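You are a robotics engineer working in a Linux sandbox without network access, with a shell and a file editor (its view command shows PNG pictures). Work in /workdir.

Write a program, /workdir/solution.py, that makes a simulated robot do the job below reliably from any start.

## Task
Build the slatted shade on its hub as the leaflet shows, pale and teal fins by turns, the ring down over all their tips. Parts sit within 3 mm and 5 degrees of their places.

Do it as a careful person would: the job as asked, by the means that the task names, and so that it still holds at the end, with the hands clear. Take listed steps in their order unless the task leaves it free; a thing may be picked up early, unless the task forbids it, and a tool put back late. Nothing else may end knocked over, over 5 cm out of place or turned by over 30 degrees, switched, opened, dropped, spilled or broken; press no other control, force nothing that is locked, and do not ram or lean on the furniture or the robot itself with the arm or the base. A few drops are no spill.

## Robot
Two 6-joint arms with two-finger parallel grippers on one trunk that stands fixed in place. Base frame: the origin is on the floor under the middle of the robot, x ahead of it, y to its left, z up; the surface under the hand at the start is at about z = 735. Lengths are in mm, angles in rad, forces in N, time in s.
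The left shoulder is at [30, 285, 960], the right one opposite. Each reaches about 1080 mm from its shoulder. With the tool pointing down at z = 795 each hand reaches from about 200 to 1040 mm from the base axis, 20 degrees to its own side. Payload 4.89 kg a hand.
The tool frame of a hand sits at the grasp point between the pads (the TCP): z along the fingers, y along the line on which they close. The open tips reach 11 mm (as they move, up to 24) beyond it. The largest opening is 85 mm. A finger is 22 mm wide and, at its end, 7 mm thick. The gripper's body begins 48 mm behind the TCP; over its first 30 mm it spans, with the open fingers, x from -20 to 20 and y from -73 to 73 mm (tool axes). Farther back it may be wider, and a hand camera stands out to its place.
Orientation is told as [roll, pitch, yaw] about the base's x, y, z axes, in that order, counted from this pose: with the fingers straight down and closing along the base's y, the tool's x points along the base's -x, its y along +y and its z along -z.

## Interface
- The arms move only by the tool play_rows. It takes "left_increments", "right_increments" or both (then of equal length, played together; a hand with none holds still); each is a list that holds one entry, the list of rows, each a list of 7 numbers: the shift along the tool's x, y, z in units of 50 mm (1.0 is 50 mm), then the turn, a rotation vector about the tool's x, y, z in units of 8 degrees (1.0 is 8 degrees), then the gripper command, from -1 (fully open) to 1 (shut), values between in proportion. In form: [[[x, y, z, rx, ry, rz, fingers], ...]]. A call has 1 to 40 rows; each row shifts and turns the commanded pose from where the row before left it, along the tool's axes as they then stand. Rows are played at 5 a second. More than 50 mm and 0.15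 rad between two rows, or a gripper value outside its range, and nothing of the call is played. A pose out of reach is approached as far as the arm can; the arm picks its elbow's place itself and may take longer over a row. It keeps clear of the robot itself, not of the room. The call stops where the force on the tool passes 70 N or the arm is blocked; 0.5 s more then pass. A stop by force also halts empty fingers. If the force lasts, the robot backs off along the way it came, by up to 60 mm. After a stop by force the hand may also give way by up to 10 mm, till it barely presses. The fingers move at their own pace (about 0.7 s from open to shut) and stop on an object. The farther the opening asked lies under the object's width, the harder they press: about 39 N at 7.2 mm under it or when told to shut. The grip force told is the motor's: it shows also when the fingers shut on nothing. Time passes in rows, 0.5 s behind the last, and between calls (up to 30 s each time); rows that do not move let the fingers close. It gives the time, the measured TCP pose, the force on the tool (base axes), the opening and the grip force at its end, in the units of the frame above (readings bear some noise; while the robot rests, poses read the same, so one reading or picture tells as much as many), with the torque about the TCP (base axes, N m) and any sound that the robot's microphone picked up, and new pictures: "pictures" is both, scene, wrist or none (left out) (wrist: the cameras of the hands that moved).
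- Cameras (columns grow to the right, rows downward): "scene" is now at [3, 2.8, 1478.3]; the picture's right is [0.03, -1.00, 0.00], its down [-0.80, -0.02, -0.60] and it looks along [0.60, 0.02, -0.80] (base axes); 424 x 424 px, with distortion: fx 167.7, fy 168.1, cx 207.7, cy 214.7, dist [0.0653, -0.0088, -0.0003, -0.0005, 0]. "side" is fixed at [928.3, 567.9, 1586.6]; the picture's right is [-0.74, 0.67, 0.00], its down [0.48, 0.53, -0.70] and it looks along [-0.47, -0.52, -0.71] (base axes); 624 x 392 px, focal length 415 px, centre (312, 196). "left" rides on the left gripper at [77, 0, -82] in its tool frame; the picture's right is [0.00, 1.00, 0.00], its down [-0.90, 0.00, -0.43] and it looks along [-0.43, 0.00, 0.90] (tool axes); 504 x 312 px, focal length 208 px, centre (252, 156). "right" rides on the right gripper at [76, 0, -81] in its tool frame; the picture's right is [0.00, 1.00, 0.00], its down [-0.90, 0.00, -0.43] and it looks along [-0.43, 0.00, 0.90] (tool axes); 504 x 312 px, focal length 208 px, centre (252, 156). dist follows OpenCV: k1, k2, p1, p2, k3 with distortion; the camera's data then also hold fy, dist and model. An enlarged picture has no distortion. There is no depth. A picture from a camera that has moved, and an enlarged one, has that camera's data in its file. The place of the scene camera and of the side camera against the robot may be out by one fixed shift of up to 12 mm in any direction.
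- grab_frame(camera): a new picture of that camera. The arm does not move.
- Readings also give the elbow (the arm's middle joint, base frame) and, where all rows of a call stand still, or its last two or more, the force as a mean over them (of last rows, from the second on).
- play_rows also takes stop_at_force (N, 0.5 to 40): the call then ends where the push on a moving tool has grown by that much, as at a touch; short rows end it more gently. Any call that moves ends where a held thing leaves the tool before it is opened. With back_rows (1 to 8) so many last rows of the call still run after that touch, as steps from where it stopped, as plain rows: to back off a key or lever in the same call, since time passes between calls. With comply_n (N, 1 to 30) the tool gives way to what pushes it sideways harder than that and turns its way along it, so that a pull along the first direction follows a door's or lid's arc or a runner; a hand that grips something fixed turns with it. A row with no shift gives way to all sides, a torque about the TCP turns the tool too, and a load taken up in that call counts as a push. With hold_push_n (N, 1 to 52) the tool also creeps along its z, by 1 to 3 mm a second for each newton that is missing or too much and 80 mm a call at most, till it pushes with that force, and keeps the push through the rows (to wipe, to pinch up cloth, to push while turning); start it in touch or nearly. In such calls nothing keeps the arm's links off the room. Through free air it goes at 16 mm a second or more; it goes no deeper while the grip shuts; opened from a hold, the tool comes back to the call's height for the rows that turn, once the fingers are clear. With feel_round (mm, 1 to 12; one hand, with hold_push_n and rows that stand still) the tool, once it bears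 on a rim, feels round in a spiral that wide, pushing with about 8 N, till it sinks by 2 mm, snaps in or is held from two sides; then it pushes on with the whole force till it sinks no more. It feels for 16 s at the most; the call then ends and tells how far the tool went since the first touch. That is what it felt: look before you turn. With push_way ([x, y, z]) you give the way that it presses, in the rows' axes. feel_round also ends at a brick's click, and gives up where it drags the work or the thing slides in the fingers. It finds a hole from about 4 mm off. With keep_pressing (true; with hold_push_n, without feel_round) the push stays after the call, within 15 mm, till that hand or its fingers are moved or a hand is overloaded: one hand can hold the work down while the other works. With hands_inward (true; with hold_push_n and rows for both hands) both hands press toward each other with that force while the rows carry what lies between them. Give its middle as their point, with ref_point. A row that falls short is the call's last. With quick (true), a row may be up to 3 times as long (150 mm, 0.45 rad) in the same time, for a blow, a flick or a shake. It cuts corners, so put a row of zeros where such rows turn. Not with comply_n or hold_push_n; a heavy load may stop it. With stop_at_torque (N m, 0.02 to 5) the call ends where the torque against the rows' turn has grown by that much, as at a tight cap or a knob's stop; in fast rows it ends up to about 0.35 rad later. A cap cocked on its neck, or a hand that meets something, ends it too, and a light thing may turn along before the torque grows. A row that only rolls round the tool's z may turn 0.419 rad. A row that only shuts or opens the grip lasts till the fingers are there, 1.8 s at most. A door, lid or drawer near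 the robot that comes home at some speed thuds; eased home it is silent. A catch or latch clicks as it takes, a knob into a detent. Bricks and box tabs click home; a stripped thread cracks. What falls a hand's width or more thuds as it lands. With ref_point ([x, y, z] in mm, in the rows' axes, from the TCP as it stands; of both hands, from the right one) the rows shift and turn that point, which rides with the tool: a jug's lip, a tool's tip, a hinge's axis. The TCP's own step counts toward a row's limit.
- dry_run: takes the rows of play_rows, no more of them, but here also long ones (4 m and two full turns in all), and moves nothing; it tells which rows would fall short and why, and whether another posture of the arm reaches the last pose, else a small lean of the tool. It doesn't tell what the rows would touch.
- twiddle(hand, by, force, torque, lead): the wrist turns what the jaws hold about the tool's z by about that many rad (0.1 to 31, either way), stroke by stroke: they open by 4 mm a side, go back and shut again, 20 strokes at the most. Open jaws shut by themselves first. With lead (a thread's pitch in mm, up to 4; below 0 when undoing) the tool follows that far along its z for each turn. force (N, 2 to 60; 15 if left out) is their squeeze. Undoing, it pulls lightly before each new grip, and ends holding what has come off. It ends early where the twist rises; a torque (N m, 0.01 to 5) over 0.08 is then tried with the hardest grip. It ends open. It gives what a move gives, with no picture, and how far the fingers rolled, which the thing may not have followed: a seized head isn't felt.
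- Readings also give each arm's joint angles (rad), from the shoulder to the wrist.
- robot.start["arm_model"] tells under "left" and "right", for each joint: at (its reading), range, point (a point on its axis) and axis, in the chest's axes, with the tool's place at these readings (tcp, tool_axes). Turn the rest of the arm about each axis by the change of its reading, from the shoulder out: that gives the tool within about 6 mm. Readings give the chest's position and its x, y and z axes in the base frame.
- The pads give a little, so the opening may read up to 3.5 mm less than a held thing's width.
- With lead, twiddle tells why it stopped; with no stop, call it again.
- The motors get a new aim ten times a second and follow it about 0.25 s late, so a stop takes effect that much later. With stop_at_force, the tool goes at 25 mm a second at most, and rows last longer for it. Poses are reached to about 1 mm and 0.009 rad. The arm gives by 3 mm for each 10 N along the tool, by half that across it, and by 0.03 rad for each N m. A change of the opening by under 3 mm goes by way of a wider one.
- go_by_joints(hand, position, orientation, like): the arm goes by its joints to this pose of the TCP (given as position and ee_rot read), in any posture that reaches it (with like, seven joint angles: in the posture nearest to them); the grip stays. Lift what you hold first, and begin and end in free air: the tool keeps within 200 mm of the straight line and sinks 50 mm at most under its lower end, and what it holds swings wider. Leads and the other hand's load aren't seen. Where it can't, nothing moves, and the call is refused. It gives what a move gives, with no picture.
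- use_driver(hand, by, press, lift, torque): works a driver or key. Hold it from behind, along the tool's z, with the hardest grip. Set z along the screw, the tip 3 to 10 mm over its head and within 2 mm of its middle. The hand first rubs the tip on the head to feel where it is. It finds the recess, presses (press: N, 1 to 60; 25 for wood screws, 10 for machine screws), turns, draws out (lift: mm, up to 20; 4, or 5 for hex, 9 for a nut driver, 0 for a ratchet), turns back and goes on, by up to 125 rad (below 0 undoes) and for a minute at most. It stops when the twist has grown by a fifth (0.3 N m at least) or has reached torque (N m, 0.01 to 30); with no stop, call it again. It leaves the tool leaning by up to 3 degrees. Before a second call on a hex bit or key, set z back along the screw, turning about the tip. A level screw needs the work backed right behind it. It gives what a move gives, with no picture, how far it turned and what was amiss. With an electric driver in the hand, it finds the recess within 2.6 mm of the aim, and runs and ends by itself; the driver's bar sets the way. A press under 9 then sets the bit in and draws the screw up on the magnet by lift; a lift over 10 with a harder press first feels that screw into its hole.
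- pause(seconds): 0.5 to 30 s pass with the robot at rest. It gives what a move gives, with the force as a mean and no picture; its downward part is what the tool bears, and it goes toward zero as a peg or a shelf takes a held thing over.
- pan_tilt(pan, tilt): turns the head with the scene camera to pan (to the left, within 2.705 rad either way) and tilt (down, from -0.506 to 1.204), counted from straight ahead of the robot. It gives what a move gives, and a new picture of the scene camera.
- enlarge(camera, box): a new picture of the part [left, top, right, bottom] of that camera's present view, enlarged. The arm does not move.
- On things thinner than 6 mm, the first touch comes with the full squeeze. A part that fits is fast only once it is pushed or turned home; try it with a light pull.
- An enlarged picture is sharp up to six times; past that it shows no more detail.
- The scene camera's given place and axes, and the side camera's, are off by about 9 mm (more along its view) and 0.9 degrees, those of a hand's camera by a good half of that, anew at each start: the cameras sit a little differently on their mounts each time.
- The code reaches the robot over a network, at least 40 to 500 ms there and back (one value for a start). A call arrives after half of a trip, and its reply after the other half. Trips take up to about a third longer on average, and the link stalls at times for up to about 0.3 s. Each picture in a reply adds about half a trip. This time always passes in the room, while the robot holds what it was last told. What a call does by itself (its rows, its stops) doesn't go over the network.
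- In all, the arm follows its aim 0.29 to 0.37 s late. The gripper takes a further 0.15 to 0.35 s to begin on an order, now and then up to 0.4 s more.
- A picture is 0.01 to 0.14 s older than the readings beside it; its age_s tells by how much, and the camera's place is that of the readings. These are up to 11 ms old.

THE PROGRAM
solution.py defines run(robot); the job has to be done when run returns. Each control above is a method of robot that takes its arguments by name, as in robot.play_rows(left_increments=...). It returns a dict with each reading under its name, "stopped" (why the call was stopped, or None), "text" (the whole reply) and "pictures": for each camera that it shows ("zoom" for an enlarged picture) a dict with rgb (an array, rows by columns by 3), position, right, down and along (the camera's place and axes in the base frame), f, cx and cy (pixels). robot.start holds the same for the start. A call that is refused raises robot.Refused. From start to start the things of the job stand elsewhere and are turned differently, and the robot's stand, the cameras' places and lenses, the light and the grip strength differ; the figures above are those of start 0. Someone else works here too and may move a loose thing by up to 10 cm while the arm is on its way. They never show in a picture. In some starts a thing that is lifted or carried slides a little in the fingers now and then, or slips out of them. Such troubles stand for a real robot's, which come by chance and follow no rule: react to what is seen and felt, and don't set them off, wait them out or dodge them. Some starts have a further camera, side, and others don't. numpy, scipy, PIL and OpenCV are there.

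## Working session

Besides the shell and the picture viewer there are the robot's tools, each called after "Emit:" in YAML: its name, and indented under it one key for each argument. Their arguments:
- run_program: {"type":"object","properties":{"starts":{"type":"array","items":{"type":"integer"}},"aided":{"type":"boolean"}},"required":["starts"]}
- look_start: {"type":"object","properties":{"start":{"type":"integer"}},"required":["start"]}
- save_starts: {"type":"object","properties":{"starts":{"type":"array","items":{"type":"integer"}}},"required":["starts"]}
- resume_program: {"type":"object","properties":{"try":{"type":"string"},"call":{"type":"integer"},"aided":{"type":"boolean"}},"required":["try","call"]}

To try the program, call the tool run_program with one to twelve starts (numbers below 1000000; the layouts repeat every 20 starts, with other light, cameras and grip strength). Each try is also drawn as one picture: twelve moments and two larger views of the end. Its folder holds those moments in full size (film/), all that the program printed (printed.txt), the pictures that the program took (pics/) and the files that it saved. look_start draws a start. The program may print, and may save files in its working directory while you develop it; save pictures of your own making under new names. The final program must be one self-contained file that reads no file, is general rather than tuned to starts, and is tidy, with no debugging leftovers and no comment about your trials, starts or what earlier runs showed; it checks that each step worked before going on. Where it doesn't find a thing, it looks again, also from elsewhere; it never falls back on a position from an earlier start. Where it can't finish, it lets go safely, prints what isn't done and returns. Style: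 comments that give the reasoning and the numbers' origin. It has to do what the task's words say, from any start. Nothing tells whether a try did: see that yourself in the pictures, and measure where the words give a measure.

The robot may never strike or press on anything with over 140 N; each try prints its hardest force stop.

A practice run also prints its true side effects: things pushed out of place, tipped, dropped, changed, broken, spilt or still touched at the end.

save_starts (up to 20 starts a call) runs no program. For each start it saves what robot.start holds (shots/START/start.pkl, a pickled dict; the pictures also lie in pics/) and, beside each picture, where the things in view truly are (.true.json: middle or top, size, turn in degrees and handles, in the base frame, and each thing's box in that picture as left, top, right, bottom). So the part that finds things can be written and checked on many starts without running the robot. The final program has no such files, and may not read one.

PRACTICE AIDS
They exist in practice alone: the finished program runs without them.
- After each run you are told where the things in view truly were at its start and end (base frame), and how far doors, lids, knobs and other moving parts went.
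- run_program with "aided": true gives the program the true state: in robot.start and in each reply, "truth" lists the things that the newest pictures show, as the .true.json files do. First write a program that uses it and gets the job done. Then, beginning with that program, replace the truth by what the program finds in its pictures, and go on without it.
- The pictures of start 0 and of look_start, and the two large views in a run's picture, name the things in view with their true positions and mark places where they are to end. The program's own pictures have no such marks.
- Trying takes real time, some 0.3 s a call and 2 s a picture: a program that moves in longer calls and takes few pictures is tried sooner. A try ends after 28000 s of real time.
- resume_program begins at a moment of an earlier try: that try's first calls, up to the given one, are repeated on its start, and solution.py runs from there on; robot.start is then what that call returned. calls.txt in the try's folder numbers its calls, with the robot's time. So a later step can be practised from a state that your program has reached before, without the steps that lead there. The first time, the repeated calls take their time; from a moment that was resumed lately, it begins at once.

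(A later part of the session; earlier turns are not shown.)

```bash
cd /workdir; cat src/10_head.py src/20_shapes.py src/25_parts.py
```

```text
"""Builds the slatted shade in the leaflet's order: liner over the lamp, four pale fins,
four teal fins between them (bellies outward), then the ring down over the eight tips.

Every part is found by laying its known outline over the pictures. The slots leave only
some 0.4 mm of play, so the hand cameras are first calibrated on the hub, and each part
is measured again in the hand before it is set down.

Lengths are in mm, forces in N. A pose is a 4 x 4 matrix in the base frame.
"""
import itertools
from collections import namedtuple
from contextlib import suppress
from functools import partial

import cv2
import numpy as np
from scipy.ndimage import gaussian_filter1d
from scipy.optimize import least_squares
from scipy.spatial.transform import Rotation

# The kit, measured in close-ups with a calibrated hand camera.
TABLE = 735.0                       # as told; the hub's measured top refines it
HUB_RADIUS, HUB_THICK = 82.0, 22.0
HUB_SLOT = (56.0, 20.3, 6.1)        # radius of a slot's middle, its length and width as seen
LAMP_RADIUS, LAMP_HIGH = 26.0, 9.0
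RING_RADIUS, RING_HOLE, RING_THICK = 66.0, 33.0, 8.0
RING_SLOT = (49.0, 14.8, 6.6)
RING_REST, RACK_TOP = 29.0, 24.0    # over the table: the ring's top on its rails, a rack's top
RACK_PITCH = 64.0
LINER_RADIUS, LINER_BORE, LINER_HIGH = 29.5, 27.3, 105.0
BOARD_THICK = 9.0
FIN_THICK, FIN_HIGH, FIN_TAB = 5.8, 124.0, 12.7     # FIN_HIGH: from shoulder to shoulder
FIN_FOOT, FIN_TIP = (-9.8, 9.8), (-13.7, -0.3)      # the tabs' spans, outward from the foot's middle

HANDS = ("left", "right")
SIDE = {"left": 1.0, "right": -1.0}
OPEN = 85.0


class Trouble(Exception):
    """A step could not be done or confirmed."""


class Slipped(Exception):
    """The held part has left the fingers."""


# ---------------------------------------------------------------- poses

def shift(x=0.0, y=0.0, z=0.0):
    pose = np.eye(4)
    pose[:3, 3] = x, y, z
    return pose


def turn(roll=0.0, pitch=0.0, yaw=0.0):
    """A turn in degrees about the fixed x, y and z axes, in that order."""
    pose = np.eye(4)
    pose[:3, :3] = Rotation.from_euler("xyz", [roll, pitch, yaw], degrees=True).as_matrix()
    return pose


def twist(six):
    """The pose given by a shift and a rotation vector."""
    pose = shift(*six[:3])
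    pose[:3, :3] = cv2.Rodrigues(np.asarray(six[3:], float))[0]
    return pose


def lean(degrees, toward):
    """Tips the z axis toward a heading, without spinning about it."""
    return turn(yaw=toward) @ turn(pitch=degrees) @ turn(yaw=-toward)


def untwist(pose):
    return np.r_[pose[:3, 3], Rotation.from_matrix(pose[:3, :3]).as_rotvec()]


def carry(pose, points):
    return np.asarray(points, float) @ pose[:3, :3].T + pose[:3, 3]


def unit(vectors):
    return vectors / np.maximum(np.linalg.norm(vectors, axis=-1, keepdims=True), 1e-9)


def wrap(degrees, period=360.0):
    return (degrees + period / 2) % period - period / 2


def yaw_of(pose):
    return np.degrees(np.arctan2(pose[1, 0], pose[0, 0]))


def tilt_of(pose):
    return np.degrees(np.arccos(np.clip(pose[2, 2], -1, 1)))


def gap(a, b):
    """How far two poses lie apart, in mm and degrees."""
    six = untwist(inv(a) @ b)
    return np.linalg.norm(six[:3]), np.degrees(np.linalg.norm(six[3:]))


inv = np.linalg.inv
DOWN = np.diag([-1.0, 1.0, -1.0, 1.0])      # the tool's axes with the fingers straight down


def tool_at(place, yaw=0.0, pitch=0.0, roll=0.0):
    return shift(*place) @ turn(roll, pitch, yaw) @ DOWN


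# ---------------------------------------------------------------- the parts' shapes
# A shape's edges(eye) gives the marks that show from a place in its own frame, one row
# each: a point on an edge, the edge's direction, the way across it, and whether the far
# side of that way is known to be the brighter one (1) or not (0).
# Its pieces are convex sets of points, which serve to tell what it hides.

def marks(points, along, across, brighter=0.0):
    points = np.atleast_2d(points).astype(float)
    return np.c_[points, np.broadcast_to(along, points.shape),
                 np.broadcast_to(across, points.shape), np.full(len(points), brighter)]


def moved(pose, rows):
    axes = pose[:3, :3].T
    return np.c_[carry(pose, rows[:, :3]), rows[:, 3:6] @ axes, rows[:, 6:9] @ axes, rows[:, 9]]


def circle(radius, z, count):
    angle = np.arange(count) * 2 * np.pi / count
    out = np.c_[np.cos(angle), np.sin(angle), np.zeros(count)]
    return marks(radius * out + [0, 0, z], np.cross([0, 0, 1], out), out)


def box(xs, ys, zs):
    return np.array([(x, y, z) for x in xs for y in ys for z in zs], float)


def drum(radius, low, high):
    return np.vstack([circle(radius, z, 16)[:, :3] for z in (low, high)])


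def slot_marks(radius, length, width, slots=range(8)):
    """Slots are darker than the wood round them."""
    one = []
    for side in (-1, 1):
        sides = box(radius + length * np.linspace(-0.36, 0.36, 6), [side * width / 2], [0])
        ends = box([radius + side * length / 2], width * np.array([-0.2, 0, 0.2]), [0])
        one += [marks(sides, (1, 0, 0), (0, side, 0), 1), marks(ends, (0, 1, 0), (side, 0, 0), 1)]
    return np.vstack([np.zeros((0, 10))] + [moved(turn(yaw=45 * k), np.vstack(one)) for k in slots])


class Hub:
    """Origin in the middle of its top face, x along slot 0."""
    pieces = [drum(HUB_RADIUS, -HUB_THICK, 0), drum(LAMP_RADIUS, 0, LAMP_HIGH)]

    def __init__(self, empty_slots=range(8)):
        self.slots = slot_marks(*HUB_SLOT, empty_slots)

    def edges(self, eye):
        # Where the side wall shows, its two edges are too easily mistaken for each other.
        rim = circle(HUB_RADIUS, 0, 96)
        return np.vstack([self.slots, rim[rim[:, 6:9] @ eye < HUB_RADIUS]])


class Ring:
    """Origin in the middle of its top face, x along a slot."""
    pieces = [np.vstack([carry(turn(yaw=a), box([RING_HOLE, RING_RADIUS], [0], [-RING_THICK, 0]))
                         for a in (start, start + 30)]) for start in range(0, 360, 30)]

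    def __init__(self, slots=True):
        self.rows = np.vstack([slot_marks(*RING_SLOT, range(8) if slots else []),
                               circle(RING_RADIUS, 0, 72), circle(RING_HOLE, 0, 36)])

    def edges(self, eye):
        return self.rows


class Liner:
    """Origin in the middle of its foot, z along the tube."""
    pieces = [drum(LINER_RADIUS, z, z + LINER_HIGH / 3) for z in np.arange(3) * LINER_HIGH / 3]

    def edges(self, eye):
        top, foot, bore = (circle(r, z, 40) for r, z in (
            (LINER_RADIUS, LINER_HIGH), (LINER_RADIUS, 0), (LINER_BORE, LINER_HIGH)))
        facing = top[:, 6:9] @ eye > LINER_RADIUS
        rows = [top[~facing], foot[facing]]
        if eye[2] > LINER_HIGH:
            rows.append(bore[facing])
        distance = np.hypot(*eye[:2])
        if distance > LINER_RADIUS:
            for side in (-1, 1):                # the two lines where the sight grazes the wall
                angle = np.arctan2(eye[1], eye[0]) + side * np.arccos(LINER_RADIUS / distance)
                out = np.array([np.cos(angle), np.sin(angle), 0])
                heights = box([0], [0], np.linspace(4, LINER_HIGH - 4, 20))
                rows.append(marks(LINER_RADIUS * out + heights, (0, 0, 1), out))
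        return np.vstack(rows)


def fin_sides(share):
    """The hollow and the bulging edge at a share of the height: both are parabolas."""
    bow = 4 * share * (1 - share)
    return -14.3 - 3.6 * share + 19.3 * bow, 23.8 - 15.8 * share + 24.7 * bow


class Fin:
    """Origin at the root of the foot tab, x toward the belly, z up."""
    _faces = (-FIN_THICK / 2, FIN_THICK / 2)
    pieces = [np.vstack([box(fin_sides(s), (-3, 3), [s * FIN_HIGH]) for s in (low, low + 1 / 6)])
              for low in np.arange(6) / 6] + [box(FIN_TIP, _faces, (FIN_HIGH, FIN_HIGH + FIN_TAB))]

    def __init__(self, foot_shows):
        share = np.linspace(0, 1, 25)
        hollow, belly = (np.c_[side, share * FIN_HIGH] for side in fin_sides(share))
        top = FIN_HIGH + FIN_TAB
        corners = np.vstack([
            [(FIN_FOOT[0], 0), (FIN_FOOT[0], -FIN_TAB), (FIN_FOOT[1], -FIN_TAB), (FIN_FOOT[1], 0)],
            belly, [(FIN_TIP[1], FIN_HIGH), (FIN_TIP[1], top), (FIN_TIP[0], top), (FIN_TIP[0], FIN_HIGH)],
            hollow[::-1]])
        corners = np.insert(corners, 1, 0, axis=1)
        rows = []
        for a, b in zip(corners, np.roll(corners, -1, axis=0)):
            count = 1 if np.linalg.norm(b - a) < 7.5 else 4
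            along = unit(b - a)
            rows.append(marks(np.linspace(a, b, count + 2)[1:-1], along, np.cross([0, 1, 0], along)))
        self.rows = np.vstack(rows)
        if not foot_shows:
            self.rows = self.rows[self.rows[:, 2] > 1]

    def edges(self, eye):
        # An edge is part of the silhouette where just one of its two faces looks at the eye.
        rows = []
        for y in self._faces:
            face = self.rows.copy()
            face[:, 1] = y
            narrow_shows = ((eye - face[:, :3]) * face[:, 6:9]).sum(1) > 0
            rows.append(face[narrow_shows != ((eye[1] - y) * y > 0)])
        return np.vstack(rows)


class Group:
    """Shapes that keep their places to each other, as (shape, pose) pairs."""

    def __init__(self, members):
        self.members = members

    def edges(self, eye):
        return np.vstack([moved(pose, shape.edges(carry(inv(pose), eye))) for shape, pose in self.members])


RING, LINER, STANDING_FIN, FREE_FIN = Ring(), Liner(), Fin(False), Fin(True)


def placed(shape, pose):
    return [carry(pose, piece) for piece in shape.pieces]


def board_pieces(rails):
    """A parts board in the frame of its rack: the plate, the rack's bar, and the ring's rails."""
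    top = BOARD_THICK - RACK_TOP
    pieces = [box((-61, 229), (-135, 135), (-RACK_TOP, top)), box((-29, 29), (-119, 119), (top, 0))]
    return pieces + [box((79, 209), (32.5 * side, 40 * side), (top, -3)) for side in (-1, 1) if rails]


def tip_reach(opening):
    """How far the finger tips reach beyond the TCP: they swing from 24 (shut) to 11 (open)."""
    return 24.0 - 13.0 * (opening / OPEN) ** 2.5


def gripper_pieces(tool, opening):
    """The body, and each finger's pad, back and link, from the given sizes."""
    tip, half, knuckles = tip_reach(opening), opening / 2, 64 + 9 * opening / OPEN
    pieces = [box((-20, 20), (-knuckles, knuckles), (-90, -48))]
    for side in (-1, 1):
        pieces += [box((-11.5, 11.5), (side * half, side * (half + 8)), (tip - 39, tip)),
                   box((-8, 8), (side * (half + 8), side * (half + 15)), (tip - 39, tip - 8)),
                   box((-20, 20), (side * half, side * (half + 30)), (-48, tip - 39))]
    return [carry(tool, piece) for piece in pieces]


def hand_pieces(tool, opening):
    """The gripper with its camera and the wrist behind it, with some room to spare."""
    behind = [box((20, 105), (-28, 28), (-120, -58)), drum(48, -140, -78), drum(55, -300, -140)]
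    return gripper_pieces(tool, opening) + [carry(tool, piece) for piece in behind]


def apart(pieces, others, axes):
    """The least gap between two sets of pieces, each pair's taken along the best of these axes."""
    spans = [[((piece @ axes).min(0), (piece @ axes).max(0)) for piece in group] for group in (pieces, others)]
    return min(np.maximum(a[0] - b[1], b[0] - a[1]).max() for a, b in itertools.product(*spans))


class Ground:
    """How high the known things stand over each square millimetre of the table."""
    SIZE = 2000

    def __init__(self, table, pieces):
        heights = np.full((self.SIZE, self.SIZE), table, np.float32)
        for piece in sorted(pieces, key=lambda p: p[:, 2].max()):
            cv2.fillConvexPoly(heights, self.footprint(piece), float(piece[:, 2].max()))
        self.heights = cv2.dilate(heights, np.ones((4, 4), np.uint8))       # for the errors of sight and arm

    def footprint(self, piece):
        pixels = np.clip(piece[:, :2] + (400, self.SIZE / 2), 0, self.SIZE - 1)
        return cv2.convexHull(np.rint(pixels).astype(np.int32))

    def room(self, pieces):
        """How far the pieces could sink before one of them met something."""
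        gaps = []
        for piece in pieces:
            hull = self.footprint(piece)
            x, y, wide, high = cv2.boundingRect(hull)
            under = cv2.fillConvexPoly(np.zeros((high, wide), np.uint8), hull - np.int32([x, y]), 1)
            gaps.append(piece[:, 2].min() - self.heights[y:y + high, x:x + wide][under > 0].max())
        return min(gaps)


# ---------------------------------------------------------------- how the parts lie and are held

# pose: the tool's, in the part's frame. width: what the pads close on. spare: how much less
# deep the tips may go. passes: how often the part must change hands before it can be set on the hub.
Grip = namedtuple("Grip", "pose width spare passes")
# lies: the ways to lie level, to be propped on something low, and to lean on something tall.
# twins: turns that leave it the same. lead: how far above its seat it enters its joint, with
# its point `nose`. press: the push that shows it to be home.
Part = namedtuple("Part", "name shape middle grips lies twins lead nose press")


def grips_at(tips, into, across, width, spare, passes):
    """The tips end at `tips`, point along `into` and close along `across`; both ways round."""
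    grips = []
    for side in (1, -1):
        pose, z, y = np.eye(4), unit(np.array(into, float)), side * unit(np.array(across, float))
        pose[:3] = np.c_[np.cross(y, z), y, z, tips - tip_reach(width) * z]
        grips.append(Grip(pose, width, spare, passes))
    return grips


def lying(shape, middle, turns):
    """For each turn, the pose with the shape's middle over the origin and its lowest point on it."""
    poses = [pose @ shift(*-np.array(middle)) for pose in turns]
    return [shift(z=-carry(pose, np.vstack(shape.pieces))[:, 2].min()) @ pose for pose in poses]


def long_ways(rises, spins, yaw_step):
    """Turns of a long thing: its z axis rises over the level, and it is spun about that axis."""
    return [turn(pitch=90 - rise, yaw=yaw) @ turn(yaw=spin)
            for rise in rises for spin in spins for yaw in np.arange(0, 360, yaw_step)]


def fin_part():
    middle = (13.5, 0, 58)      # the outline's centroid
    # The last grip is on the neck, nearly over the centroid, so that the weight does not turn it.
    grips = grips_at((12, 0, 79), (0, 0, -1), (0, 1, 0), FIN_THICK, 10, 0)
    for share, slant in itertools.product(np.arange(0.08, 0.95, 0.08), (0, -20, 20, -40, 40)):
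        hollow, belly = fin_sides(share)
        slope = (np.mean(fin_sides(share + 0.01)) - np.mean(fin_sides(share - 0.01))) / (0.02 * FIN_HIGH)
        # A frame on the fin's midline: x square to its edges, z along them.
        there = shift((hollow + belly) / 2, 0, share * FIN_HIGH) @ turn(pitch=np.degrees(np.arctan(slope)))
        width, passes = (belly - hollow) * there[0, 0], 1 if share < 0.5 else 2     # 2: it covers the neck
        for side in (1, -1):
            by_edges = grips_at((0, 9 * side, 0), (0, side, 0), (1, 0, 0), width, 8.3, passes)
            by_faces = grips_at((12 * side, 0, 0), (side, 0, 0), (0, 1, 0), FIN_THICK, 12, passes)
            grips += [grip._replace(pose=there @ turn(roll=slant) @ grip.pose) for grip in by_edges]
            grips += [grip._replace(pose=there @ turn(pitch=slant) @ grip.pose) for grip in by_faces]
    face_or_edge = (90, -90, 0, 180)
    lies = [lying(FREE_FIN, middle, turns) for turns in (
        long_ways([0], face_or_edge, 5), long_ways((-11, 11), face_or_edge, 6),
        long_ways((0, 22, -22, 40, -40, 58, -58, 74, 90), range(0, 360, 30), 7.5))]
    return Part("fin", FREE_FIN, middle, grips, lies, [np.eye(4)], FIN_TAB, (0, 0, -FIN_TAB), 9)


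def liner_part():
    middle, width, grips = (0, 0, LINER_HIGH / 2), 2 * LINER_RADIUS, []
    for yaw in range(0, 180, 15):
        # Over the top, the pads' whole length lies on the wall; from the side, the top stays free.
        some = grips_at((0, 0, LINER_HIGH - 37), (0, 0, -1), (0, 1, 0), width, 10, 0)
        for high, slant, side in itertools.product((40, 25), (0, 0.4, -0.4), (1, -1)):
            into = unit(np.array([side, 0, slant]))
            some += grips_at((0, 0, high) + 19 * into, into, (0, 1, 0), width, 12, 1)
        grips += [grip._replace(pose=turn(yaw=yaw) @ grip.pose) for grip in some]
    lies = [lying(LINER, middle, turns) for turns in (
        [np.eye(4)] + [lean(11, toward) for toward in range(0, 360, 45)],
        long_ways((0, 13), [0], 6), long_ways((26, 40, 54, 68), [0], 6))]
    twins = [np.eye(4), shift(z=LINER_HIGH) @ turn(roll=180)]
    return Part("liner", LINER, middle, grips, lies, twins, LAMP_HIGH, (0, 0, 0), 6)


def ring_part():
    middle, band, grips = (0, 0, -RING_THICK / 2), RING_RADIUS - RING_HOLE, []
    for yaw in np.arange(22.5, 360, 45):        # between the slots, the fingers miss the fins
        # The ring is wider than the hand: one finger goes into its hole. Its flat pad
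        # bridges the curve, which makes the band seem 1.5 wider.
        some = grips_at((RING_HOLE + band / 2 - 0.75, 0, -RING_THICK - 5), (0, 0, -1), (1, 0, 0),
                        band + 1.5, 7.5, 0)
        some += grips_at((RING_RADIUS - 26, 0, middle[2]), (-1, 0, 0), (0, 0, 1), RING_THICK, 8, 1)
        grips += [grip._replace(pose=turn(yaw=yaw) @ grip.pose) for grip in some]
    spins = [turn(yaw=yaw) for yaw in range(0, 45, 5)]
    lies = [lying(RING, middle, spins)]
    for tilts in ((10, 20), range(32, 90, 12)):
        leans = [lean(tilt, toward) for tilt in tilts for toward in range(0, 360, 15)]
        lies.append(lying(RING, middle, [tipped @ spin for tipped in leans for spin in spins[::3]]))
    twins = [np.eye(4), shift(z=-RING_THICK) @ turn(roll=180)]
    return Part("ring", RING, middle, grips, lies, twins, FIN_TAB, (0, 0, 0), 12)
```

```bash
cd /workdir; cat src/30_vision.py src/35_locate.py src/40_robot.py
```

```text
# ---------------------------------------------------------------- finding shapes in pictures

def camera_pose(picture):
    pose = shift(*picture["position"])
    axes = np.array([picture["right"], picture["down"], picture["along"]]).T
    pose[:3, :3] = Rotation.from_matrix(axes).as_matrix()
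    return pose


class View:
    """One undistorted picture. Its camera stands at `given`, corrected by `fix`."""
    WAYS = 12       # edge directions that the coarse search tells apart

    def __init__(self, picture, given, fix, robot_pieces):
        self.given, self.pose = given, given @ fix
        self.f = picture["f"]
        self.middle = np.array([picture["cx"], picture["cy"]]) - 0.5     # counted in pixel indices
        self.rgb = picture["rgb"].astype(np.float32)
        self.size = np.array(self.rgb.shape[1::-1])
        self.robot_pieces = robot_pieces
        self._ways = None

    def project(self, points, pose=None):
        pose = self.pose if pose is None else pose
        local = (points - pose[:3, 3]) @ pose[:3, :3]
        return self.f * local[..., :2] / np.maximum(local[..., 2:], 1) + self.middle

    def depth(self, points):
        return (points - self.pose[:3, 3]) @ self.pose[:3, 2]

    def colour(self, pixels):
        pixels = pixels.astype(np.float32)
        return cv2.remap(self.rgb, pixels, None, cv2.INTER_LINEAR, borderMode=cv2.BORDER_REPLICATE)

    def nearest(self, pieces):
        """A depth map of the robot's and other known pieces, grown by a few pixels."""
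        depths = np.full(self.rgb.shape[:2], 1e5, np.float32)
        pieces = [p for p in self.robot_pieces + list(pieces) if self.depth(p).min() > 5]
        for piece in sorted(pieces, key=lambda p: -self.depth(p).mean()):
            hull = cv2.convexHull(np.clip(self.project(piece), -2e4, 2e4).astype(np.int32))
            cv2.fillConvexPoly(depths, hull, float(self.depth(piece).mean()))
        return cv2.erode(depths, np.ones((7, 7), np.uint8))

    def shows(self, points, depths):
        pixels = np.rint(self.project(points)).astype(int)
        inside = ((pixels > 3) & (pixels < self.size - 4)).all(-1)
        pixels = np.clip(pixels, 0, self.size - 1)
        return inside & (depths[pixels[..., 1], pixels[..., 0]] > self.depth(points) + 3)

    def outline(self, shape, pose):
        """A shape's marks in the base frame, with their pixels and their normals there."""
        rows = moved(pose, shape.edges(carry(inv(pose), self.pose[:3, 3])))
        pixels = self.project(rows[:, :3])
        along = unit(self.project(rows[:, :3] + rows[:, 3:6]) - pixels)
        normals = np.c_[-along[:, 1], along[:, 0]]
        across = self.project(rows[:, :3] + rows[:, 6:9]) - pixels
        return rows, pixels, normals * np.where((normals * across).sum(1) < 0, -1, 1)[:, None]

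    def ways(self):
        """For each direction, a map of how surely an edge runs that way, less its local mean."""
        if self._ways is None:
            image = cv2.GaussianBlur(np.log(self.rgb + 40), (0, 0), 0.8)
            dx, dy = (cv2.Sobel(image, cv2.CV_32F, *order) / 8 for order in ((1, 0), (0, 1)))
            total = (dx * dx + dy * dy).sum(2) + 1e-9
            strength = total / (total + 0.04 ** 2)      # wood grain and noise stay under 0.04
            maps = []
            for angle in np.arange(self.WAYS) * np.pi / self.WAYS:
                part = ((dx * np.cos(angle) + dy * np.sin(angle)) ** 2).sum(2) / total
                sure = cv2.GaussianBlur((strength * part ** 6).astype(np.float32), (0, 0), 1.0)
                maps.append(np.pad((sure - cv2.blur(sure, (17, 17)))[1:-1, 1:-1], 1))
            self._ways = np.array(maps)
        return self._ways

    def edge_scores(self, shape, pose, offsets, depths):
        """For each offset of the pose, how well the outline lies on edges of its own direction."""
        rows, _, normals = self.outline(shape, pose)
        way = np.rint(np.arctan2(normals[:, 1], normals[:, 0]) / np.pi * self.WAYS).astype(int) % self.WAYS
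        points = carry(inv(self.pose), rows[:, :3]).T.astype(np.float32)
        offsets = (offsets @ self.pose[:3, :3]).T.astype(np.float32)
        x, y, z = points[:, None, :] + offsets[:, :, None]
        scale = np.float32(self.f) / np.maximum(z, 1)
        u, v = (np.clip(side * scale + np.float32(middle + 0.5), 0, int(size) - 1).astype(np.int32)
                for side, middle, size in zip((x, y), self.middle, self.size))
        index = v * self.size[0] + u
        return (self.ways().take(index + way * depths.size) * (depths.take(index) > z)).mean(1)

    def edges_near(self, pixels, normals, brighter, reach):
        """The strongest edge within `reach` pixels across each mark: its offset, and if it is one."""
        steps = np.arange(-reach - 2, reach + 2.01, 0.5)
        line = pixels[:, None] + normals[:, None] * steps[:, None]
        along = np.c_[normals[:, 1], -normals[:, 0]][:, None]
        strips = np.array([self.colour(line + k * along) for k in (-1.5, 0, 1.5)])
        slopes = gaussian_filter1d(strips.mean(0), 1.5, axis=1, order=1)
        score = np.where(brighter[:, None] > 0, slopes[..., 0], np.linalg.norm(slopes, axis=2))[:, 3:-3]
        index = np.arange(len(pixels))
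        best = np.clip(score.argmax(1), 1, score.shape[1] - 2)
        before, peak, after = (score[index, best + k] for k in (-1, 0, 1))
        between = np.clip(0.5 * (before - after) / np.minimum(before - 2 * peak + after, -1e-6), -1, 1)
        # A true edge changes the colour across the mark more than along it (both per half pixel).
        sideways = np.linalg.norm(strips[2] - strips[0], axis=2)[index, best + 3] / 6
        real = (peak > 1.2) & (peak >= np.maximum(before, after)) & (peak > 1.5 * sideways)
        return steps[3:-3][best] + 0.5 * between, real


def search(shape, views, starts, span, step, hiders=(), count=3, plane=np.eye(4)):
    """Slides the shape from each pose in `starts`, by up to `span` along the plane's x and y.

    Gives the poses whose outlines lie best on edges of their direction, well apart.
    """
    tiles = [np.linspace(-s, s, 2 * int(np.ceil(s / 50)) + 1)[1::2] for s in span]
    offsets = box(*[np.arange(-s / len(t), s / len(t) + step / 2, step) for s, t in zip(span, tiles)], [0])
    offsets = offsets @ plane[:3, :3].T
    depths = [view.nearest(hiders) for view in views]
    found = []
    for tile in box(*tiles, [0]) @ plane[:3, :3].T:     # within a tile the outline keeps its look
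        for start in starts:
            pose = shift(*tile) @ start
            scores = [view.edge_scores(shape, pose, offsets, depth) for view, depth in zip(views, depths)]
            score = np.mean(scores, axis=0)
            found.append((score.max(), shift(*offsets[score.argmax()]) @ pose))
    best = []
    for _, pose in sorted(found, key=lambda entry: -entry[0]):
        if len(best) < count and all(np.greater(gap(pose, other), (25, 60)).any() for other in best):
            best.append(pose)
    return best


class Match:
    """The edges that one view shows near a shape's outline."""

    def __init__(self, view, shape, pose, depths, reach):
        rows, pixels, normals = view.outline(shape, pose)
        shown = view.shows(rows[:, :3], depths)
        self.view, self.shown, self.marks = view, int(shown.sum()), len(rows)
        self.mm = max(view.depth(rows[:, :3]).mean(), 1) / view.f       # per pixel
        offsets, real = view.edges_near(pixels, normals, rows[:, 9], np.ceil(np.clip(reach / self.mm, 2, 25)))
        keep = shown & real
        self.points = carry(inv(pose), rows[keep, :3])
        self.normals = normals[keep]
        self.pixels = pixels[keep] + self.normals * offsets[keep, None]

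    def errors(self, pose, camera=None):
        """In pixels."""
        return ((self.view.project(carry(pose, self.points), camera) - self.pixels) * self.normals).sum(1)

    def agreeing(self, pose):
        return int((np.abs(self.errors(pose)) < max(1.0, 0.6 / self.mm)).sum())


# How freely a fit may move a shape along and about its own axes (mm and rad; 0 holds it).
FLAT = (30, 30, 0, 0, 0, 0.3)
FREE = (30, 30, 30, 0.3, 0.3, 0.3)
RESTING = (30, 30, 10, 0.2, 0.2, 0.3)
PINCHED = (10, 0, 10, 0, 0.2, 0)        # in the tool's axes: what flat pads leave open


def fit(shape, views, start, freedom, reaches=(5, 3, 2, 1.5), hiders=()):
    """Draws the outline onto the nearest edges, with ever shorter reach (mm).

    Gives the pose and the share of the outline that lies on an edge there. The last count
    looks 3 mm each way, so that a wrong pose scores about a quarter by chance.
    """
    freedom, values = np.array(freedom, float), np.zeros(6)
    depths = [view.nearest(hiders) for view in views]

    def pose_of(v):
        return start @ twist(v * freedom)

    for reach in reaches:
        matches = [Match(view, shape, pose_of(values), d, reach) for view, d in zip(views, depths)]
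        scale = max(0.5, 0.15 * reach / matches[0].mm)

        def errors(v):
            pixels = np.concatenate([match.errors(pose_of(v)) for match in matches]) / scale
            return np.r_[np.sign(pixels) * np.sqrt(np.log1p(pixels ** 2)), v]     # Cauchy loss
        values = least_squares(errors, values, x_scale="jac", max_nfev=25).x
    pose = pose_of(values)
    matches = [Match(view, shape, pose, d, 3) for view, d in zip(views, depths)]
    expected = sum(max(match.shown, 0.3 * match.marks) for match in matches)
    return pose, sum(match.agreeing(pose) for match in matches) / expected


def find(shape, views, starts, span, step, freedom, hiders=(), count=2, plane=np.eye(4)):
    """A search, then a fit of the best places: gives the best pose and its share."""
    fits = [fit(shape, views, pose, freedom, hiders=hiders)
            for pose in search(shape, views, starts, span, step, hiders, count, plane)]
    return max(fits, key=lambda entry: entry[1])


def stands_at(shape, view, pose, hiders):
    """Whether the view shows the shape within a millimetre or so of the pose.

    An outline that is there scores 0.25 or more, and one laid over other things about 0.05.
    """
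    near = box(*[(-1, 0, 1)] * 3)
    log('   stands', type(shape).__name__, round(float(view.edge_scores(shape, pose, near, view.nearest(hiders)).max()), 2))
    return view.edge_scores(shape, pose, near, view.nearest(hiders)).max() > 0.15


def turned(pose, yaws):
    return [pose @ turn(yaw=yaw) for yaw in yaws]


Sighting = namedtuple("Sighting", "pose share score")


def refine(part, views, pose, hiders):
    """Fits a part freely to views from several sides, turning it about its middle."""
    to_middle = shift(*part.middle)
    centred = Group([(part.shape, inv(to_middle))])
    pose, share = fit(centred, views, pose @ to_middle, FREE, (8, 5, 3, 2, 1.5), hiders)
    scores = [view.edge_scores(centred, pose, np.zeros((1, 3)), view.nearest(hiders)) for view in views]
    return Sighting(pose @ inv(to_middle), share, np.mean(scores))


def sightings(part, views, lies, place, span, hiders):
    """The likeliest poses of a part that lies in one of these ways within `span` of a place, best first.

    One view proposes poses; each is moved along that view's line of sight till the others
    agree, for its height is unknown, and is then fitted to all.
    """
    shape, found = part.shape, []
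    depths = [view.nearest(hiders) for view in views]
    for view in views:
        step = 2.3 * view.depth(place) / view.f         # an edge's map is some 2.3 pixels wide
        for pose in search(shape, [view], [shift(*place) @ lie for lie in lies], (span, span), step, hiders, 8):
            offsets = np.arange(-30, 70, 1.5)[:, None] * unit(view.pose[:3, 3] - carry(pose, part.middle))
            scores = sum(v.edge_scores(shape, pose, offsets, depth) for v, depth in zip(views, depths))
            found.append(refine(part, views, shift(*offsets[scores.argmax()]) @ pose, hiders))
    best = []
    for seen in sorted(found, key=lambda entry: -entry.score):
        if all(np.greater(gap(seen.pose, better.pose), (25, 30)).any() for better in best):
            best.append(seen)
    return best


# ---------------------------------------------------------------- arms and cameras

def posture(hand, tool):
    """The arm's heading, the wrist's roll (both in degrees) and the forearm's end from the shoulder.

    Sizes from the arm's model: the shoulder turns about (60, 420) at a height of 960, the wrist
    lies 242 behind the TCP and 133.5 inside the arm's plane, and its last link is 100 long.
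    """
    x, y, z = carry(tool, (0, 0, -242)) - (60, 420 * SIDE[hand], 960)
    heading = np.arctan2(y, x) + SIDE[hand] * np.arcsin(min(133.5 / np.hypot(x, y), 1))
    ahead = np.array([np.cos(heading), np.sin(heading), 0])
    link = unit(np.cross(tool[:3, 2], np.cross((0, 0, 1), ahead)))
    roll = np.arctan2(link @ tool[:3, 1], -link @ tool[:3, 0])
    return np.degrees(heading), np.degrees(roll), ahead * (ahead @ (x, y, 0)) + (0, 0, z) - 100 * link


def ease(hand, tool):
    """How far the arm stays from its limits, in mm and up to 60; a degree of roll counts as 3.

    Upper arm and forearm span 817 and the wrist rolls 175 degrees each way. The right forearm
    has the room's wall beside it, and both have the table and what stands on it below them.
    """
    _, roll, end = posture(hand, tool)
    sideways = (100 if hand == "right" else 250) - SIDE[hand] * end[1]
    return min(805 - np.linalg.norm(end), 3 * (170 - abs(roll)), sideways, end[2] + 20, 60)


def comfort(hand, tool):
    """Ease, and at equal ease the pose that needs the least turning."""
    return ease(hand, tool) - 0.1 * gap(tool, shift(*tool[:3, 3]) @ DOWN)[1]


class Body:
    """The robot's hands and cameras, with what it last read and was last told."""

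    def __init__(self, robot):
        self.robot, self.reply = robot, robot.start
        self.aim = {hand: self.tool(hand) for hand in HANDS}
        self.asked = {hand: OPEN for hand in HANDS}
        self.load = {hand: 0.0 for hand in HANDS}       # the width of what a hand is carrying
        self.lens = {name: robot.start["pictures"][name] for name in HANDS + ("scene",)}
        self.mount = {hand: inv(self.tool(hand)) @ camera_pose(self.lens[hand]) for hand in HANDS}
        self.fix = {name: np.eye(4) for name in self.lens}

    def tool(self, hand):
        roll, pitch, yaw = np.degrees(self.reply[hand + "_ee_rot"])
        return tool_at(self.reply[hand + "_position"], yaw, pitch, roll)

    def opening(self, hand):
        return self.reply[hand + "_width"]

    def force(self, hand):
        return np.array(self.reply[hand + "_contact_force"])

    def emptied(self):
        return any(self.opening(hand) < width / 2 for hand, width in self.load.items() if width)

    def angles(self, hand, pose):
        """Roll, pitch and yaw, the yaw counted so that the wrist never winds past its stop."""
        roll, pitch, yaw = Rotation.from_matrix((pose @ DOWN)[:3, :3]).as_euler("xyz", degrees=True)
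        heading, wrist, _ = posture(hand, pose)
        return np.array([roll, pitch, heading - wrist + wrap(yaw - heading + wrist)])

    def rows(self, hand, goals, step):
        """Rows from the present aim through the goals: at most `step` mm and 7 degrees each."""
        rows, here = [], self.aim[hand]
        for goal in goals:
            a, b = (np.r_[pose[:3, 3], self.angles(hand, pose)] for pose in (here, goal))
            count = np.ceil(max(np.linalg.norm(b[:3] - a[:3]) / step, np.abs(b[3:] - a[3:]).sum() / 7, 1))
            for x, y, z, roll, pitch, yaw in np.linspace(a, b, int(count) + 1)[1:]:
                there = tool_at((x, y, z), yaw, pitch, roll)
                six = untwist(inv(here) @ there)
                rows.append([*(six[:3] / 50), *(np.degrees(six[3:]) / 8), 1 - 2 * self.asked[hand] / OPEN])
                here = there
        return [[float(value) for value in row] for row in rows]

    def play(self, hand, *goals, step=40.0, rest=1, **options):
        """Moves through the goals and rests for some rows; gives why it stopped, or None."""
        rows = self.rows(hand, goals + goals[-1:] * rest, step)
        for first in range(0, len(rows), 40):
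            self.reply = self.robot.play_rows(**{hand + "_increments": [rows[first:first + 40]]}, **options)
            if self.reply["stopped"] or self.emptied():
                break
        # Rows count on from the last aim, not from the reached pose, unless the call broke off.
        distance, angle = gap(self.tool(hand), goals[-1])
        on_aim = not self.reply["stopped"] and distance < 4 and angle < 2
        self.aim[hand] = goals[-1] if on_aim else self.tool(hand)
        left_the_tool = "left the tool" in (self.reply["stopped"] or "")
        if any(self.load.values()) and (left_the_tool or self.emptied()):
            raise Slipped
        if left_the_tool:       # late word of a slip that the opening had already shown
            return self.play(hand, *goals, step=step, rest=rest, **options)
        return self.reply["stopped"]

    def move(self, hand, *goals, step=40.0, within=4.0):
        """A move through free air, which has to arrive within so many mm and half as many degrees."""
        for _ in range(2):
            stopped = self.play(hand, *goals, step=step, rest=2)
            if stopped:
                raise Trouble(f"the {hand} hand was stopped: {stopped}")
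            distance, angle = gap(self.tool(hand), goals[-1])
            if distance < within and angle < within / 2:
                return
            goals = goals[-1:]
        raise Trouble(f"the {hand} hand fell {distance:.0f} mm short")

    def travel(self, hand, goal, height, within=4.0):
        """Up to `height` if lower, across, and down to the goal."""
        here = self.aim[hand]
        up, over = (shift(z=max(0, height - pose[2, 3])) @ pose for pose in (here, goal))
        self.move(hand, up, over, goal, within=within)

    def settle(self, hand, goal, point=(0, 0, 0), within=0.4):
        """Creeps till a point that rides with the tool is right in x and y.

        The arm lands up to 1 mm and half a degree beside its aim, but reads true.
        """
        for _ in range(6):
            error = carry(goal, point) - carry(self.tool(hand), point)
            if np.abs(error[:2]).max() < within:
                break
            self.play(hand, shift(*(0.8 * error[:2])) @ self.aim[hand], rest=0)

    def fingers(self, hand, opening):
        self.asked[hand] = opening
        self.play(hand, self.aim[hand], rest=1)

    def watching(self, hand, target, distance, yaw=0.0, pitch=0.0, roll=0.0, aside=0.0):
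        """The tool pose at which the hand's camera has the target that far ahead and aside.

        If the arm cannot get there, the pose swings about the target, toward the robot.
        """
        home = np.degrees(np.arctan2(200 * SIDE[hand] - target[1], -target[0]))
        for swing in range(0, 45, 4):
            tool = lean(swing, home) @ tool_at((0, 0, 0), yaw, pitch, roll)
            spot = carry(tool @ self.mount[hand] @ self.fix[hand], (aside, 0, distance))
            tool = shift(*(target - spot)) @ tool
            if ease(hand, tool) > 0:
                break
        return tool

    def look(self, camera, target, radius):
        """An enlarged view of a ball of that radius round the target.

        A hand's camera is placed by the tool's reading, not by the picture's own data, so
        that what it sees and where the hand goes are counted in the very same frame.
        """
        lens = self.lens[camera]
        pose = self.tool(camera) @ self.mount[camera] if camera in HANDS else camera_pose(lens)
        local = carry(inv(pose @ self.fix[camera]), target)
        size = np.array(lens["rgb"].shape[1::-1])
        spot = lens["f"] * local[:2] / local[2] + (lens["cx"], lens["cy"])
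        high = 2 * radius * lens["f"] * np.linalg.norm(local) / local[2] ** 2
        half = size / 2 * np.clip(high / size[1], 1 / 6, 1)
        spot = np.clip(spot, half, size - half)
        corners = [int(round(value)) for value in (*(spot - half), *(spot + half))]
        picture = self.robot.enlarge(camera=camera, box=corners)["pictures"]["zoom"]
        pieces = [p for hand in HANDS for p in gripper_pieces(self.tool(hand), self.opening(hand))]
        return View(picture, pose, self.fix[camera], pieces)

    def face_table(self):
        """The head looks ahead and down at the middle of the arms' reach."""
        self.reply = self.robot.pan_tilt(pan=0.0, tilt=0.9)
        self.lens["scene"] = self.reply["pictures"]["scene"]
```

```bash
cd /workdir; sed -n 1,340p src/50_job.py
```

```text
# ---------------------------------------------------------------- the job

SURE = 0.55         # share of an outline on edges that confirms a fit; chance gives about 0.25
OVER = 960.0        # TCP height at which empty fingers clear the standing fins by 40 mm
CARRY = 1060.0      # the same for the foot of a held fin
UPRIGHT = turn(roll=90)     # a plane whose x and y are the base's x and z
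# Distance, yaw, pitch, roll and offset aside: turns tell the camera's place from the hub's, leans
# and distances tell its angle from its place, and offsets tell its twist from the hub's.
CALIBRATION_STANCES = ((320, 0, 25, 0, 0), (300, 0, 15, 0, 110), (290, 80, 5, 0, 0), (240, 80, 25, 0, 0),
                       (300, 0, -12, 0, 0), (300, 0, 15, 0, -110), (290, -80, 5, 0, 0), (380, -80, 15, 0, 0))
# Where to try a part after each measuring: at first just where it should fit, later round that too.
NUDGES = (((0, 0), (0, 0)),) * 3 + (((0, 0), (0, 1), (0, -1), (1, 0), (-1, 0)),) * 4


def other(hand):
    return HANDS[1 - HANDS.index(hand)]


def hand_for(place):
    return "left" if place[1] > 0 else "right"


def in_rack(index):
    return shift(y=(index - 1.5) * RACK_PITCH)


def in_hub(slot):
    return turn(yaw=45 * slot) @ shift(x=HUB_SLOT[0])


class Scene:
    """What stands where, and the looking that finds it out."""

    def __init__(self, body):
        self.body = body
        self.table = TABLE
        self.hub = None
        self.loose = {}                             # name of the liner or ring: its pose on the table
        self.racks = {}                             # hand: pose of its rack
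        self.stock = {hand: {} for hand in HANDS}   # hand: {place in the rack: colour}
        self.railed = HANDS                         # the hands whose boards may bear the ring's rails
        self.liner_on = False
        self.slots = set()                          # those of the hub that hold a fin

    # ------------------------------------------------------------ the known things' shapes

    def hiders(self, but_rack=None):
        """The pieces of the tall things."""
        fins = [self.hub @ in_hub(slot) for slot in self.slots]
        fins += [self.racks[hand] @ in_rack(i) for hand in self.racks if hand != but_rack
                 for i in self.stock[hand]]
        pieces = [piece for pose in fins for piece in placed(STANDING_FIN, pose)]
        liner = self.hub if self.liner_on else self.loose.get("liner")
        return pieces + ([] if liner is None else placed(LINER, liner))

    def ground(self):
        pieces = self.hiders() + ([] if self.hub is None else placed(Hub, self.hub))
        for hand, rack in self.racks.items():
            pieces += [carry(rack, piece) for piece in board_pieces(hand in self.railed)]
        return Ground(self.table, pieces + (placed(RING, self.loose["ring"]) if "ring" in self.loose else []))

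    def bare_hub(self):
        return Hub([slot for slot in range(8) if slot not in self.slots])

    def shade(self):
        return Group([(self.bare_hub(), np.eye(4))] + [(STANDING_FIN, in_hub(slot)) for slot in self.slots]
                     + [(LINER, np.eye(4))] * self.liner_on)

    def rack_shape(self, hand):
        return Group([(STANDING_FIN, in_rack(i)) for i in self.stock[hand] or range(4)])

    # ------------------------------------------------------------ ways of looking

    def park(self, *hands):
        """High at its own side, a hand is out of the head's sight lines and the other hand's way."""
        for hand in hands:
            goal = tool_at((500, 340 * SIDE[hand], 1180))
            if max(gap(self.body.aim[hand], goal)) > 3:
                self.body.travel(hand, goal, CARRY)

    def go_to_see(self, hand, target, distance, *stance):
        """Takes the open hand to a stance, farther off if it would come near something."""
        body, ground = self.body, self.ground()
        for farther in range(0, 200, 20):
            goal = body.watching(hand, target, distance + farther, *stance)
            if ground.room(hand_pieces(goal, OPEN)) > 20:
                break
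        body.asked[hand] = OPEN
        body.travel(hand, goal, OVER, within=60)        # a view is good from wherever it is taken

    def view_from(self, hand, target, distance, radius, *stance):
        self.go_to_see(hand, target, distance, *stance)
        return self.body.look(hand, target, radius)

    def guesses(self, shape, starts, sides, freedom, hiders):
        """Rough poses of a shape anywhere on these sides of the table (0: its middle).

        The head looks first; if those poses prove wrong, a hand looks from high up.
        """
        for yaw in (None, 0, 60):
            found = []
            for side in sides:
                self.park(*HANDS)
                middle = np.array([640, 270 * side, self.table])
                if yaw is None:
                    view = self.body.look("scene", middle + (0, 0, 40), 320)
                else:
                    view = self.view_from(hand_for(middle), middle, 560, 400, yaw * SIDE[hand_for(middle)], 15)
                there = [shift(*middle) @ start for start in starts]
                found += [fit(shape, [view], pose, freedom, hiders=hiders)
                          for pose in search(shape, [view], there, (300, 280), 3.5, hiders, 5)]
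            found.sort(key=lambda entry: -entry[1])
            log('guesses',type(shape).__name__,[(p[:3,3].round(),round(yaw_of(p)),round(s,2)) for p,s in found[:4]])
            for pose, _ in found[:2]:
                self.park(*HANDS)
                yield pose

    # ------------------------------------------------------------ hub and calibration

    def calibrate(self, hand, hub):
        """Finds the hand camera's true place on the gripper, and the hub; None if the views disagree.

        Only the true place makes the hub stand still as the hand turns and leans over it.
        """
        body, shape, matches = self.body, Hub(), []
        body.fix[hand] = np.eye(4)
        values = np.zeros(10)       # the camera's six, then the hub's shift and turn

        def unpack(v):
            return twist(v[:6]), shift(*v[6:9]) @ hub @ turn(yaw=v[9])

        def errors(v):
            fix, pose = unpack(v)
            pixels = np.concatenate([m.errors(pose, m.view.given @ fix) for m in matches]) / 0.5
            expected = (6, 6, 10, 0.01, 0.01, 0.01, 50, 50, 2, 20)      # the errors as told
            return np.r_[np.sign(pixels) * np.sqrt(np.log1p(pixels ** 2)), v / expected]

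        for distance, *stance in CALIBRATION_STANCES:
            pose = unpack(values)[1]
            view = self.view_from(hand, pose[:3, 3], distance, 95 if matches else 130, *stance)
            starts = turned(pose, [0] if matches else np.arange(-20, 25, 5))
            seen, share = find(shape, [view], starts, (30, 30) if matches else (60, 60), 2, FREE)
            if share < SURE:
                log('cal fail',hand,seen[:3,3],share)
                return None
            matches.append(Match(view, shape, seen, view.nearest([]), 1.5))
            if len(matches) == 1:
                hub = shift(*seen[:2, 3], self.table + HUB_THICK) @ turn(yaw=yaw_of(seen))
            values = least_squares(errors, values, x_scale="jac").x
            body.fix[hand] = unpack(values)[0]
        fix, pose = unpack(values)
        worst = max(np.median(np.abs(m.errors(pose, m.view.given @ fix))) * m.mm for m in matches)
        log('calibrated',hand,values[:3],np.degrees(values[3:6]),pose[:3,3],round(yaw_of(pose),2),'worst',round(worst,2))
        return pose if worst < 0.5 else None        # a hub that was moved between views shows here

    def find_hub(self):
        starts = turned(shift(z=HUB_THICK), np.arange(0, 45, 5))
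        for hand in HANDS:
            known = [] if self.hub is None else [self.hub]
            for guess in itertools.chain(known, self.guesses(Hub(), starts, [0], FLAT, [])):
                hub = self.calibrate(hand, guess)
                if hub is not None:
                    break
            else:
                raise Trouble("the hub was not found")
            self.hub, self.table = hub, hub[2, 3] - HUB_THICK
            self.park(hand)
        # The head camera's given place is off too; its guesses improve once it agrees on the hub.
        view = self.body.look("scene", self.hub[:3, 3], 160)
        seen, share = find(Hub(), [view], [self.hub], (50, 50), 2, FLAT)
        if share > SURE:
            self.body.fix["scene"] = inv(view.given) @ shift(*(self.hub - seen)[:3, 3]) @ view.pose

    def check_hub(self, hand, held_pieces=()):
        """Measures the hub anew from where the hand is; False if it had left its place."""
        body = self.body
        view = body.look(hand, self.hub[:3, 3], 105)
        if len(self.slots) < 8:     # empty slots and the rim are crisp: a true fit scores near 1
            pose, share = fit(self.bare_hub(), [view], self.hub, FLAT, hiders=self.hiders() + list(held_pieces))
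        else:                       # the fins hide much of each other: it scores about 0.6
            pose, share = fit(self.shade(), [view], self.hub, FLAT)
        log('hub',hand,pose[:3,3],round(yaw_of(pose),2),round(share,2))
        if share > (0.7 if len(self.slots) < 8 else 0.45):
            self.hub = pose
            return True
        for yaw in (0, 60, -60):
            body.travel(hand, body.watching(hand, self.hub[:3, 3], 440, yaw, 10), CARRY)
            view = body.look(hand, self.hub[:3, 3], 260)
            starts = turned(self.hub, np.arange(-180, 180, 5) if self.slots else np.arange(-20, 25, 5))
            pose, share = find(self.shade(), [view], starts, (130, 130), 3, FLAT, count=8)
            log('HUB MOVED',pose[:3,3],round(yaw_of(pose),2),round(share,2))
            if share > 0.45:
                self.hub = pose
                return False
        raise Trouble("the hub is no longer to be found")

    # ------------------------------------------------------------ racks

    def look_at_rack(self, hand, guess, span):
        """A slanting view from the near inner corner shows each fin's face. Gives it if the rack is there."""
        middle = carry(guess, (10, 0, 60))
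        view = self.view_from(hand, middle, 340, 140 + span[1] / 2, yaw_of(guess) + 40 * SIDE[hand], 0)
        pose, share = find(self.rack_shape(hand), [view], turned(guess, (-4, -2, 0, 2, 4)), span, 1.5, FLAT,
                           self.hiders(but_rack=hand), count=3)
        log('rack',hand,pose[:3,3],round(yaw_of(pose),2),round(share,2))
        if share < SURE:
            return None
        self.racks[hand] = pose
        return view

    def find_rack(self, hand):
        starts = turned(shift(z=RACK_TOP), np.arange(-24, 25, 4))
        for guess in self.guesses(self.rack_shape(hand), starts, [SIDE[hand]], FLAT, self.hiders(but_rack=hand)):
            view = self.look_at_rack(hand, guess, (25, 25 + RACK_PITCH))    # the guess may be one fin out
            if view:
                return view
        return None

    def take_stock(self, hand):
        """Under any light, teal has less red than blue and pale wood more."""
        view = self.find_rack(hand)
        if view is None:
            raise Trouble(f"the {hand} rack of fins was not found")
        neck = [(np.mean(fin_sides(s)), 0, s * FIN_HIGH) for s in np.linspace(0.6, 0.95, 12)]
        for i in range(4):
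            pixels = view.project(carry(self.racks[hand] @ in_rack(i), neck))
            red, _, blue = np.median(view.colour(pixels[None])[0], axis=0)
            self.stock[hand][i] = "teal" if red < 0.85 * blue else "pale"
        log('stock',hand,self.stock[hand])

    def fin_in_rack(self, hand, index):
        """Where a fin should stand now. If the rack shows nowhere else either, its fins may just lean."""
        if not self.look_at_rack(hand, self.racks[hand], (6, 6)):
            log('RACK MOVED')
            self.find_rack(hand)
        return self.racks[hand] @ in_rack(index)

    # ------------------------------------------------------------ loose parts, however they lie

    def views_round(self, target, radius):
        """Looks at a ball of that radius from three sides, so that no fin is edge-on to them all."""
        hand = hand_for(target)
        self.park(other(hand))
        return [self.view_from(hand, target, 200 + radius, radius, yaw * SIDE[hand], pitch)
                for yaw, pitch in ((105, 0), (0, -5), (-105, 0))]

    def supported(self, part, found):
        """Those of the sightings that are neither sunk into the table nor afloat."""
        ground, kept = self.ground(), []
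        for seen in found:
            pieces = placed(part.shape, seen.pose)
            if np.vstack(pieces)[:, 2].min() > self.table - 5 and ground.room(pieces) < 10:
                kept.append(seen)
        return kept

    def examine(self, part, guess, thorough):
        """Looks closely for a part at or near a guessed pose. Gives its pose, or None."""
        middle, hiders = carry(guess, part.middle), self.hiders()
        views = self.views_round(middle, 115)
        log('examine',part.name,middle,'call',REC.n); REC.note('examine',part,guess)
        place = np.r_[middle[:2], max(np.vstack(placed(part.shape, guess))[:, 2].min(), self.table)]
        nearby = (sightings(part, views, lies, place, 50, hiders) for lies in part.lies[:3 if thorough else 1])
        for found in itertools.chain([[refine(part, views, guess, hiders)]], nearby):
            for seen in self.supported(part, found)[:1]:
                log('   seen',carry(seen.pose,part.middle),round(tilt_of(seen.pose)),round(seen.share,2),round(seen.score,2))
                if seen.share > SURE and seen.score > 0.27:
                    return seen.pose
        return None

    def leads(self, part, near):
        """Poses worth a close look: first round a place, if one is given, then anywhere on the table."""
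        if near is not None:        # a fallen part topples and skids by up to 200 mm
            place = np.r_[near[:2], self.table + BOARD_THICK]
            views = self.views_round(place + (0, 0, 20), 250)
            log('wide',part.name,place,'call',REC.n); REC.note('wide',part,shift(*place))
            for lies in part.lies[:2]:
                for seen in self.supported(part, sightings(part, views, lies, place, 200, self.hiders()))[:3]:
                    log('   sighting',carry(seen.pose,part.middle).round(),round(tilt_of(seen.pose)),round(seen.share,2),round(seen.score,2))
                    yield seen.pose
            if DEV.get('short'): return # log(
        starts = [shift(z=BOARD_THICK) @ pose for pose in part.lies[0]]
        yield from self.guesses(part.shape, starts, [1, -1], RESTING, self.hiders())

    def seek(self, part, near=None, likely=()):
        """Finds a loose part, however it lies."""
        self.loose.pop(part.name, None)
        tries = itertools.chain(zip(likely, itertools.repeat(True)), zip(self.leads(part, near), itertools.repeat(False)))
        for guess, thorough in tries:
            pose = self.examine(part, guess, thorough)
            if pose is not None:
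                return pose
        raise Trouble(f"the {part.name} was not found")


class Job:
    """The handling."""

    def __init__(self, robot):
        self.body = Body(robot)
        self.scene = Scene(self.body)
        self.fin, self.liner, self.ring = fin_part(), liner_part(), ring_part()
        self.taken_from = None      # the pose of the last part before it was taken
        self.undone = ["liner"] + ["pale fin"] * 4 + ["teal fin"] * 4 + ["ring"]

    # ------------------------------------------------------------ choosing a grip

    def best_seat(self, hand, held, seats):
        """Of a part's equal seats on the hub, the one that the arm reaches best, and how well."""
        rated = [(comfort(hand, shift(z=180) @ self.scene.hub @ seat @ inv(held)), seat) for seat in seats]
        return max(rated, key=lambda entry: entry[0])

    def meetings(self, part, hand, held, passes, seats):
        """Ways for the other hand to take the part over by a better grip: rating, part's pose, twin, grip.

        The two hands lean toward each other alike, beside the shade and away from the wall.
        """
        taker, giving, found = other(hand), inv(held), []
        place = shift(self.scene.hub[0, 3], self.scene.hub[1, 3] + 170, CARRY - 40)
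        for twin, grip in itertools.product(part.twins, [g for g in part.grips if g.passes == passes - 1]):
            taking, a = twin @ grip.pose, giving[:3, 2]
            b = taking[:3, 2]
            if abs(a @ b) > 0.7:
                continue
            down, across = unit(a + b), unit(b - a) * SIDE[hand]
            axes = np.c_[giving[:3, :3], taking[:3, :3], across]
            if apart(hand_pieces(giving, 60), hand_pieces(taking, grip.width + 26), axes) < 5:
                continue
            level = np.eye(4)
            level[:3, :3] = np.cross(down, across), across, -down
            if grip.passes:     # a thin fin is safest taken by its faces, and 35 mm from its foot
                onward = 60 - grip.width - abs(carry(grip.pose, (0, 0, 15))[2] - 35) / 2
            else:
                onward = self.best_seat(taker, inv(grip.pose), seats)[0] + 20
            for swing in (0, -25, 25):
                pose = place @ turn(yaw=swing) @ level @ shift(*-np.array(part.middle))
                rating = min(comfort(hand, pose @ giving), comfort(taker, pose @ taking), onward)
                found.append((rating - abs(swing) / 5, pose, twin, grip))
        return [entry for entry in found if entry[0] > 0]

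    def plan_grip(self, part, pose, seats):
```

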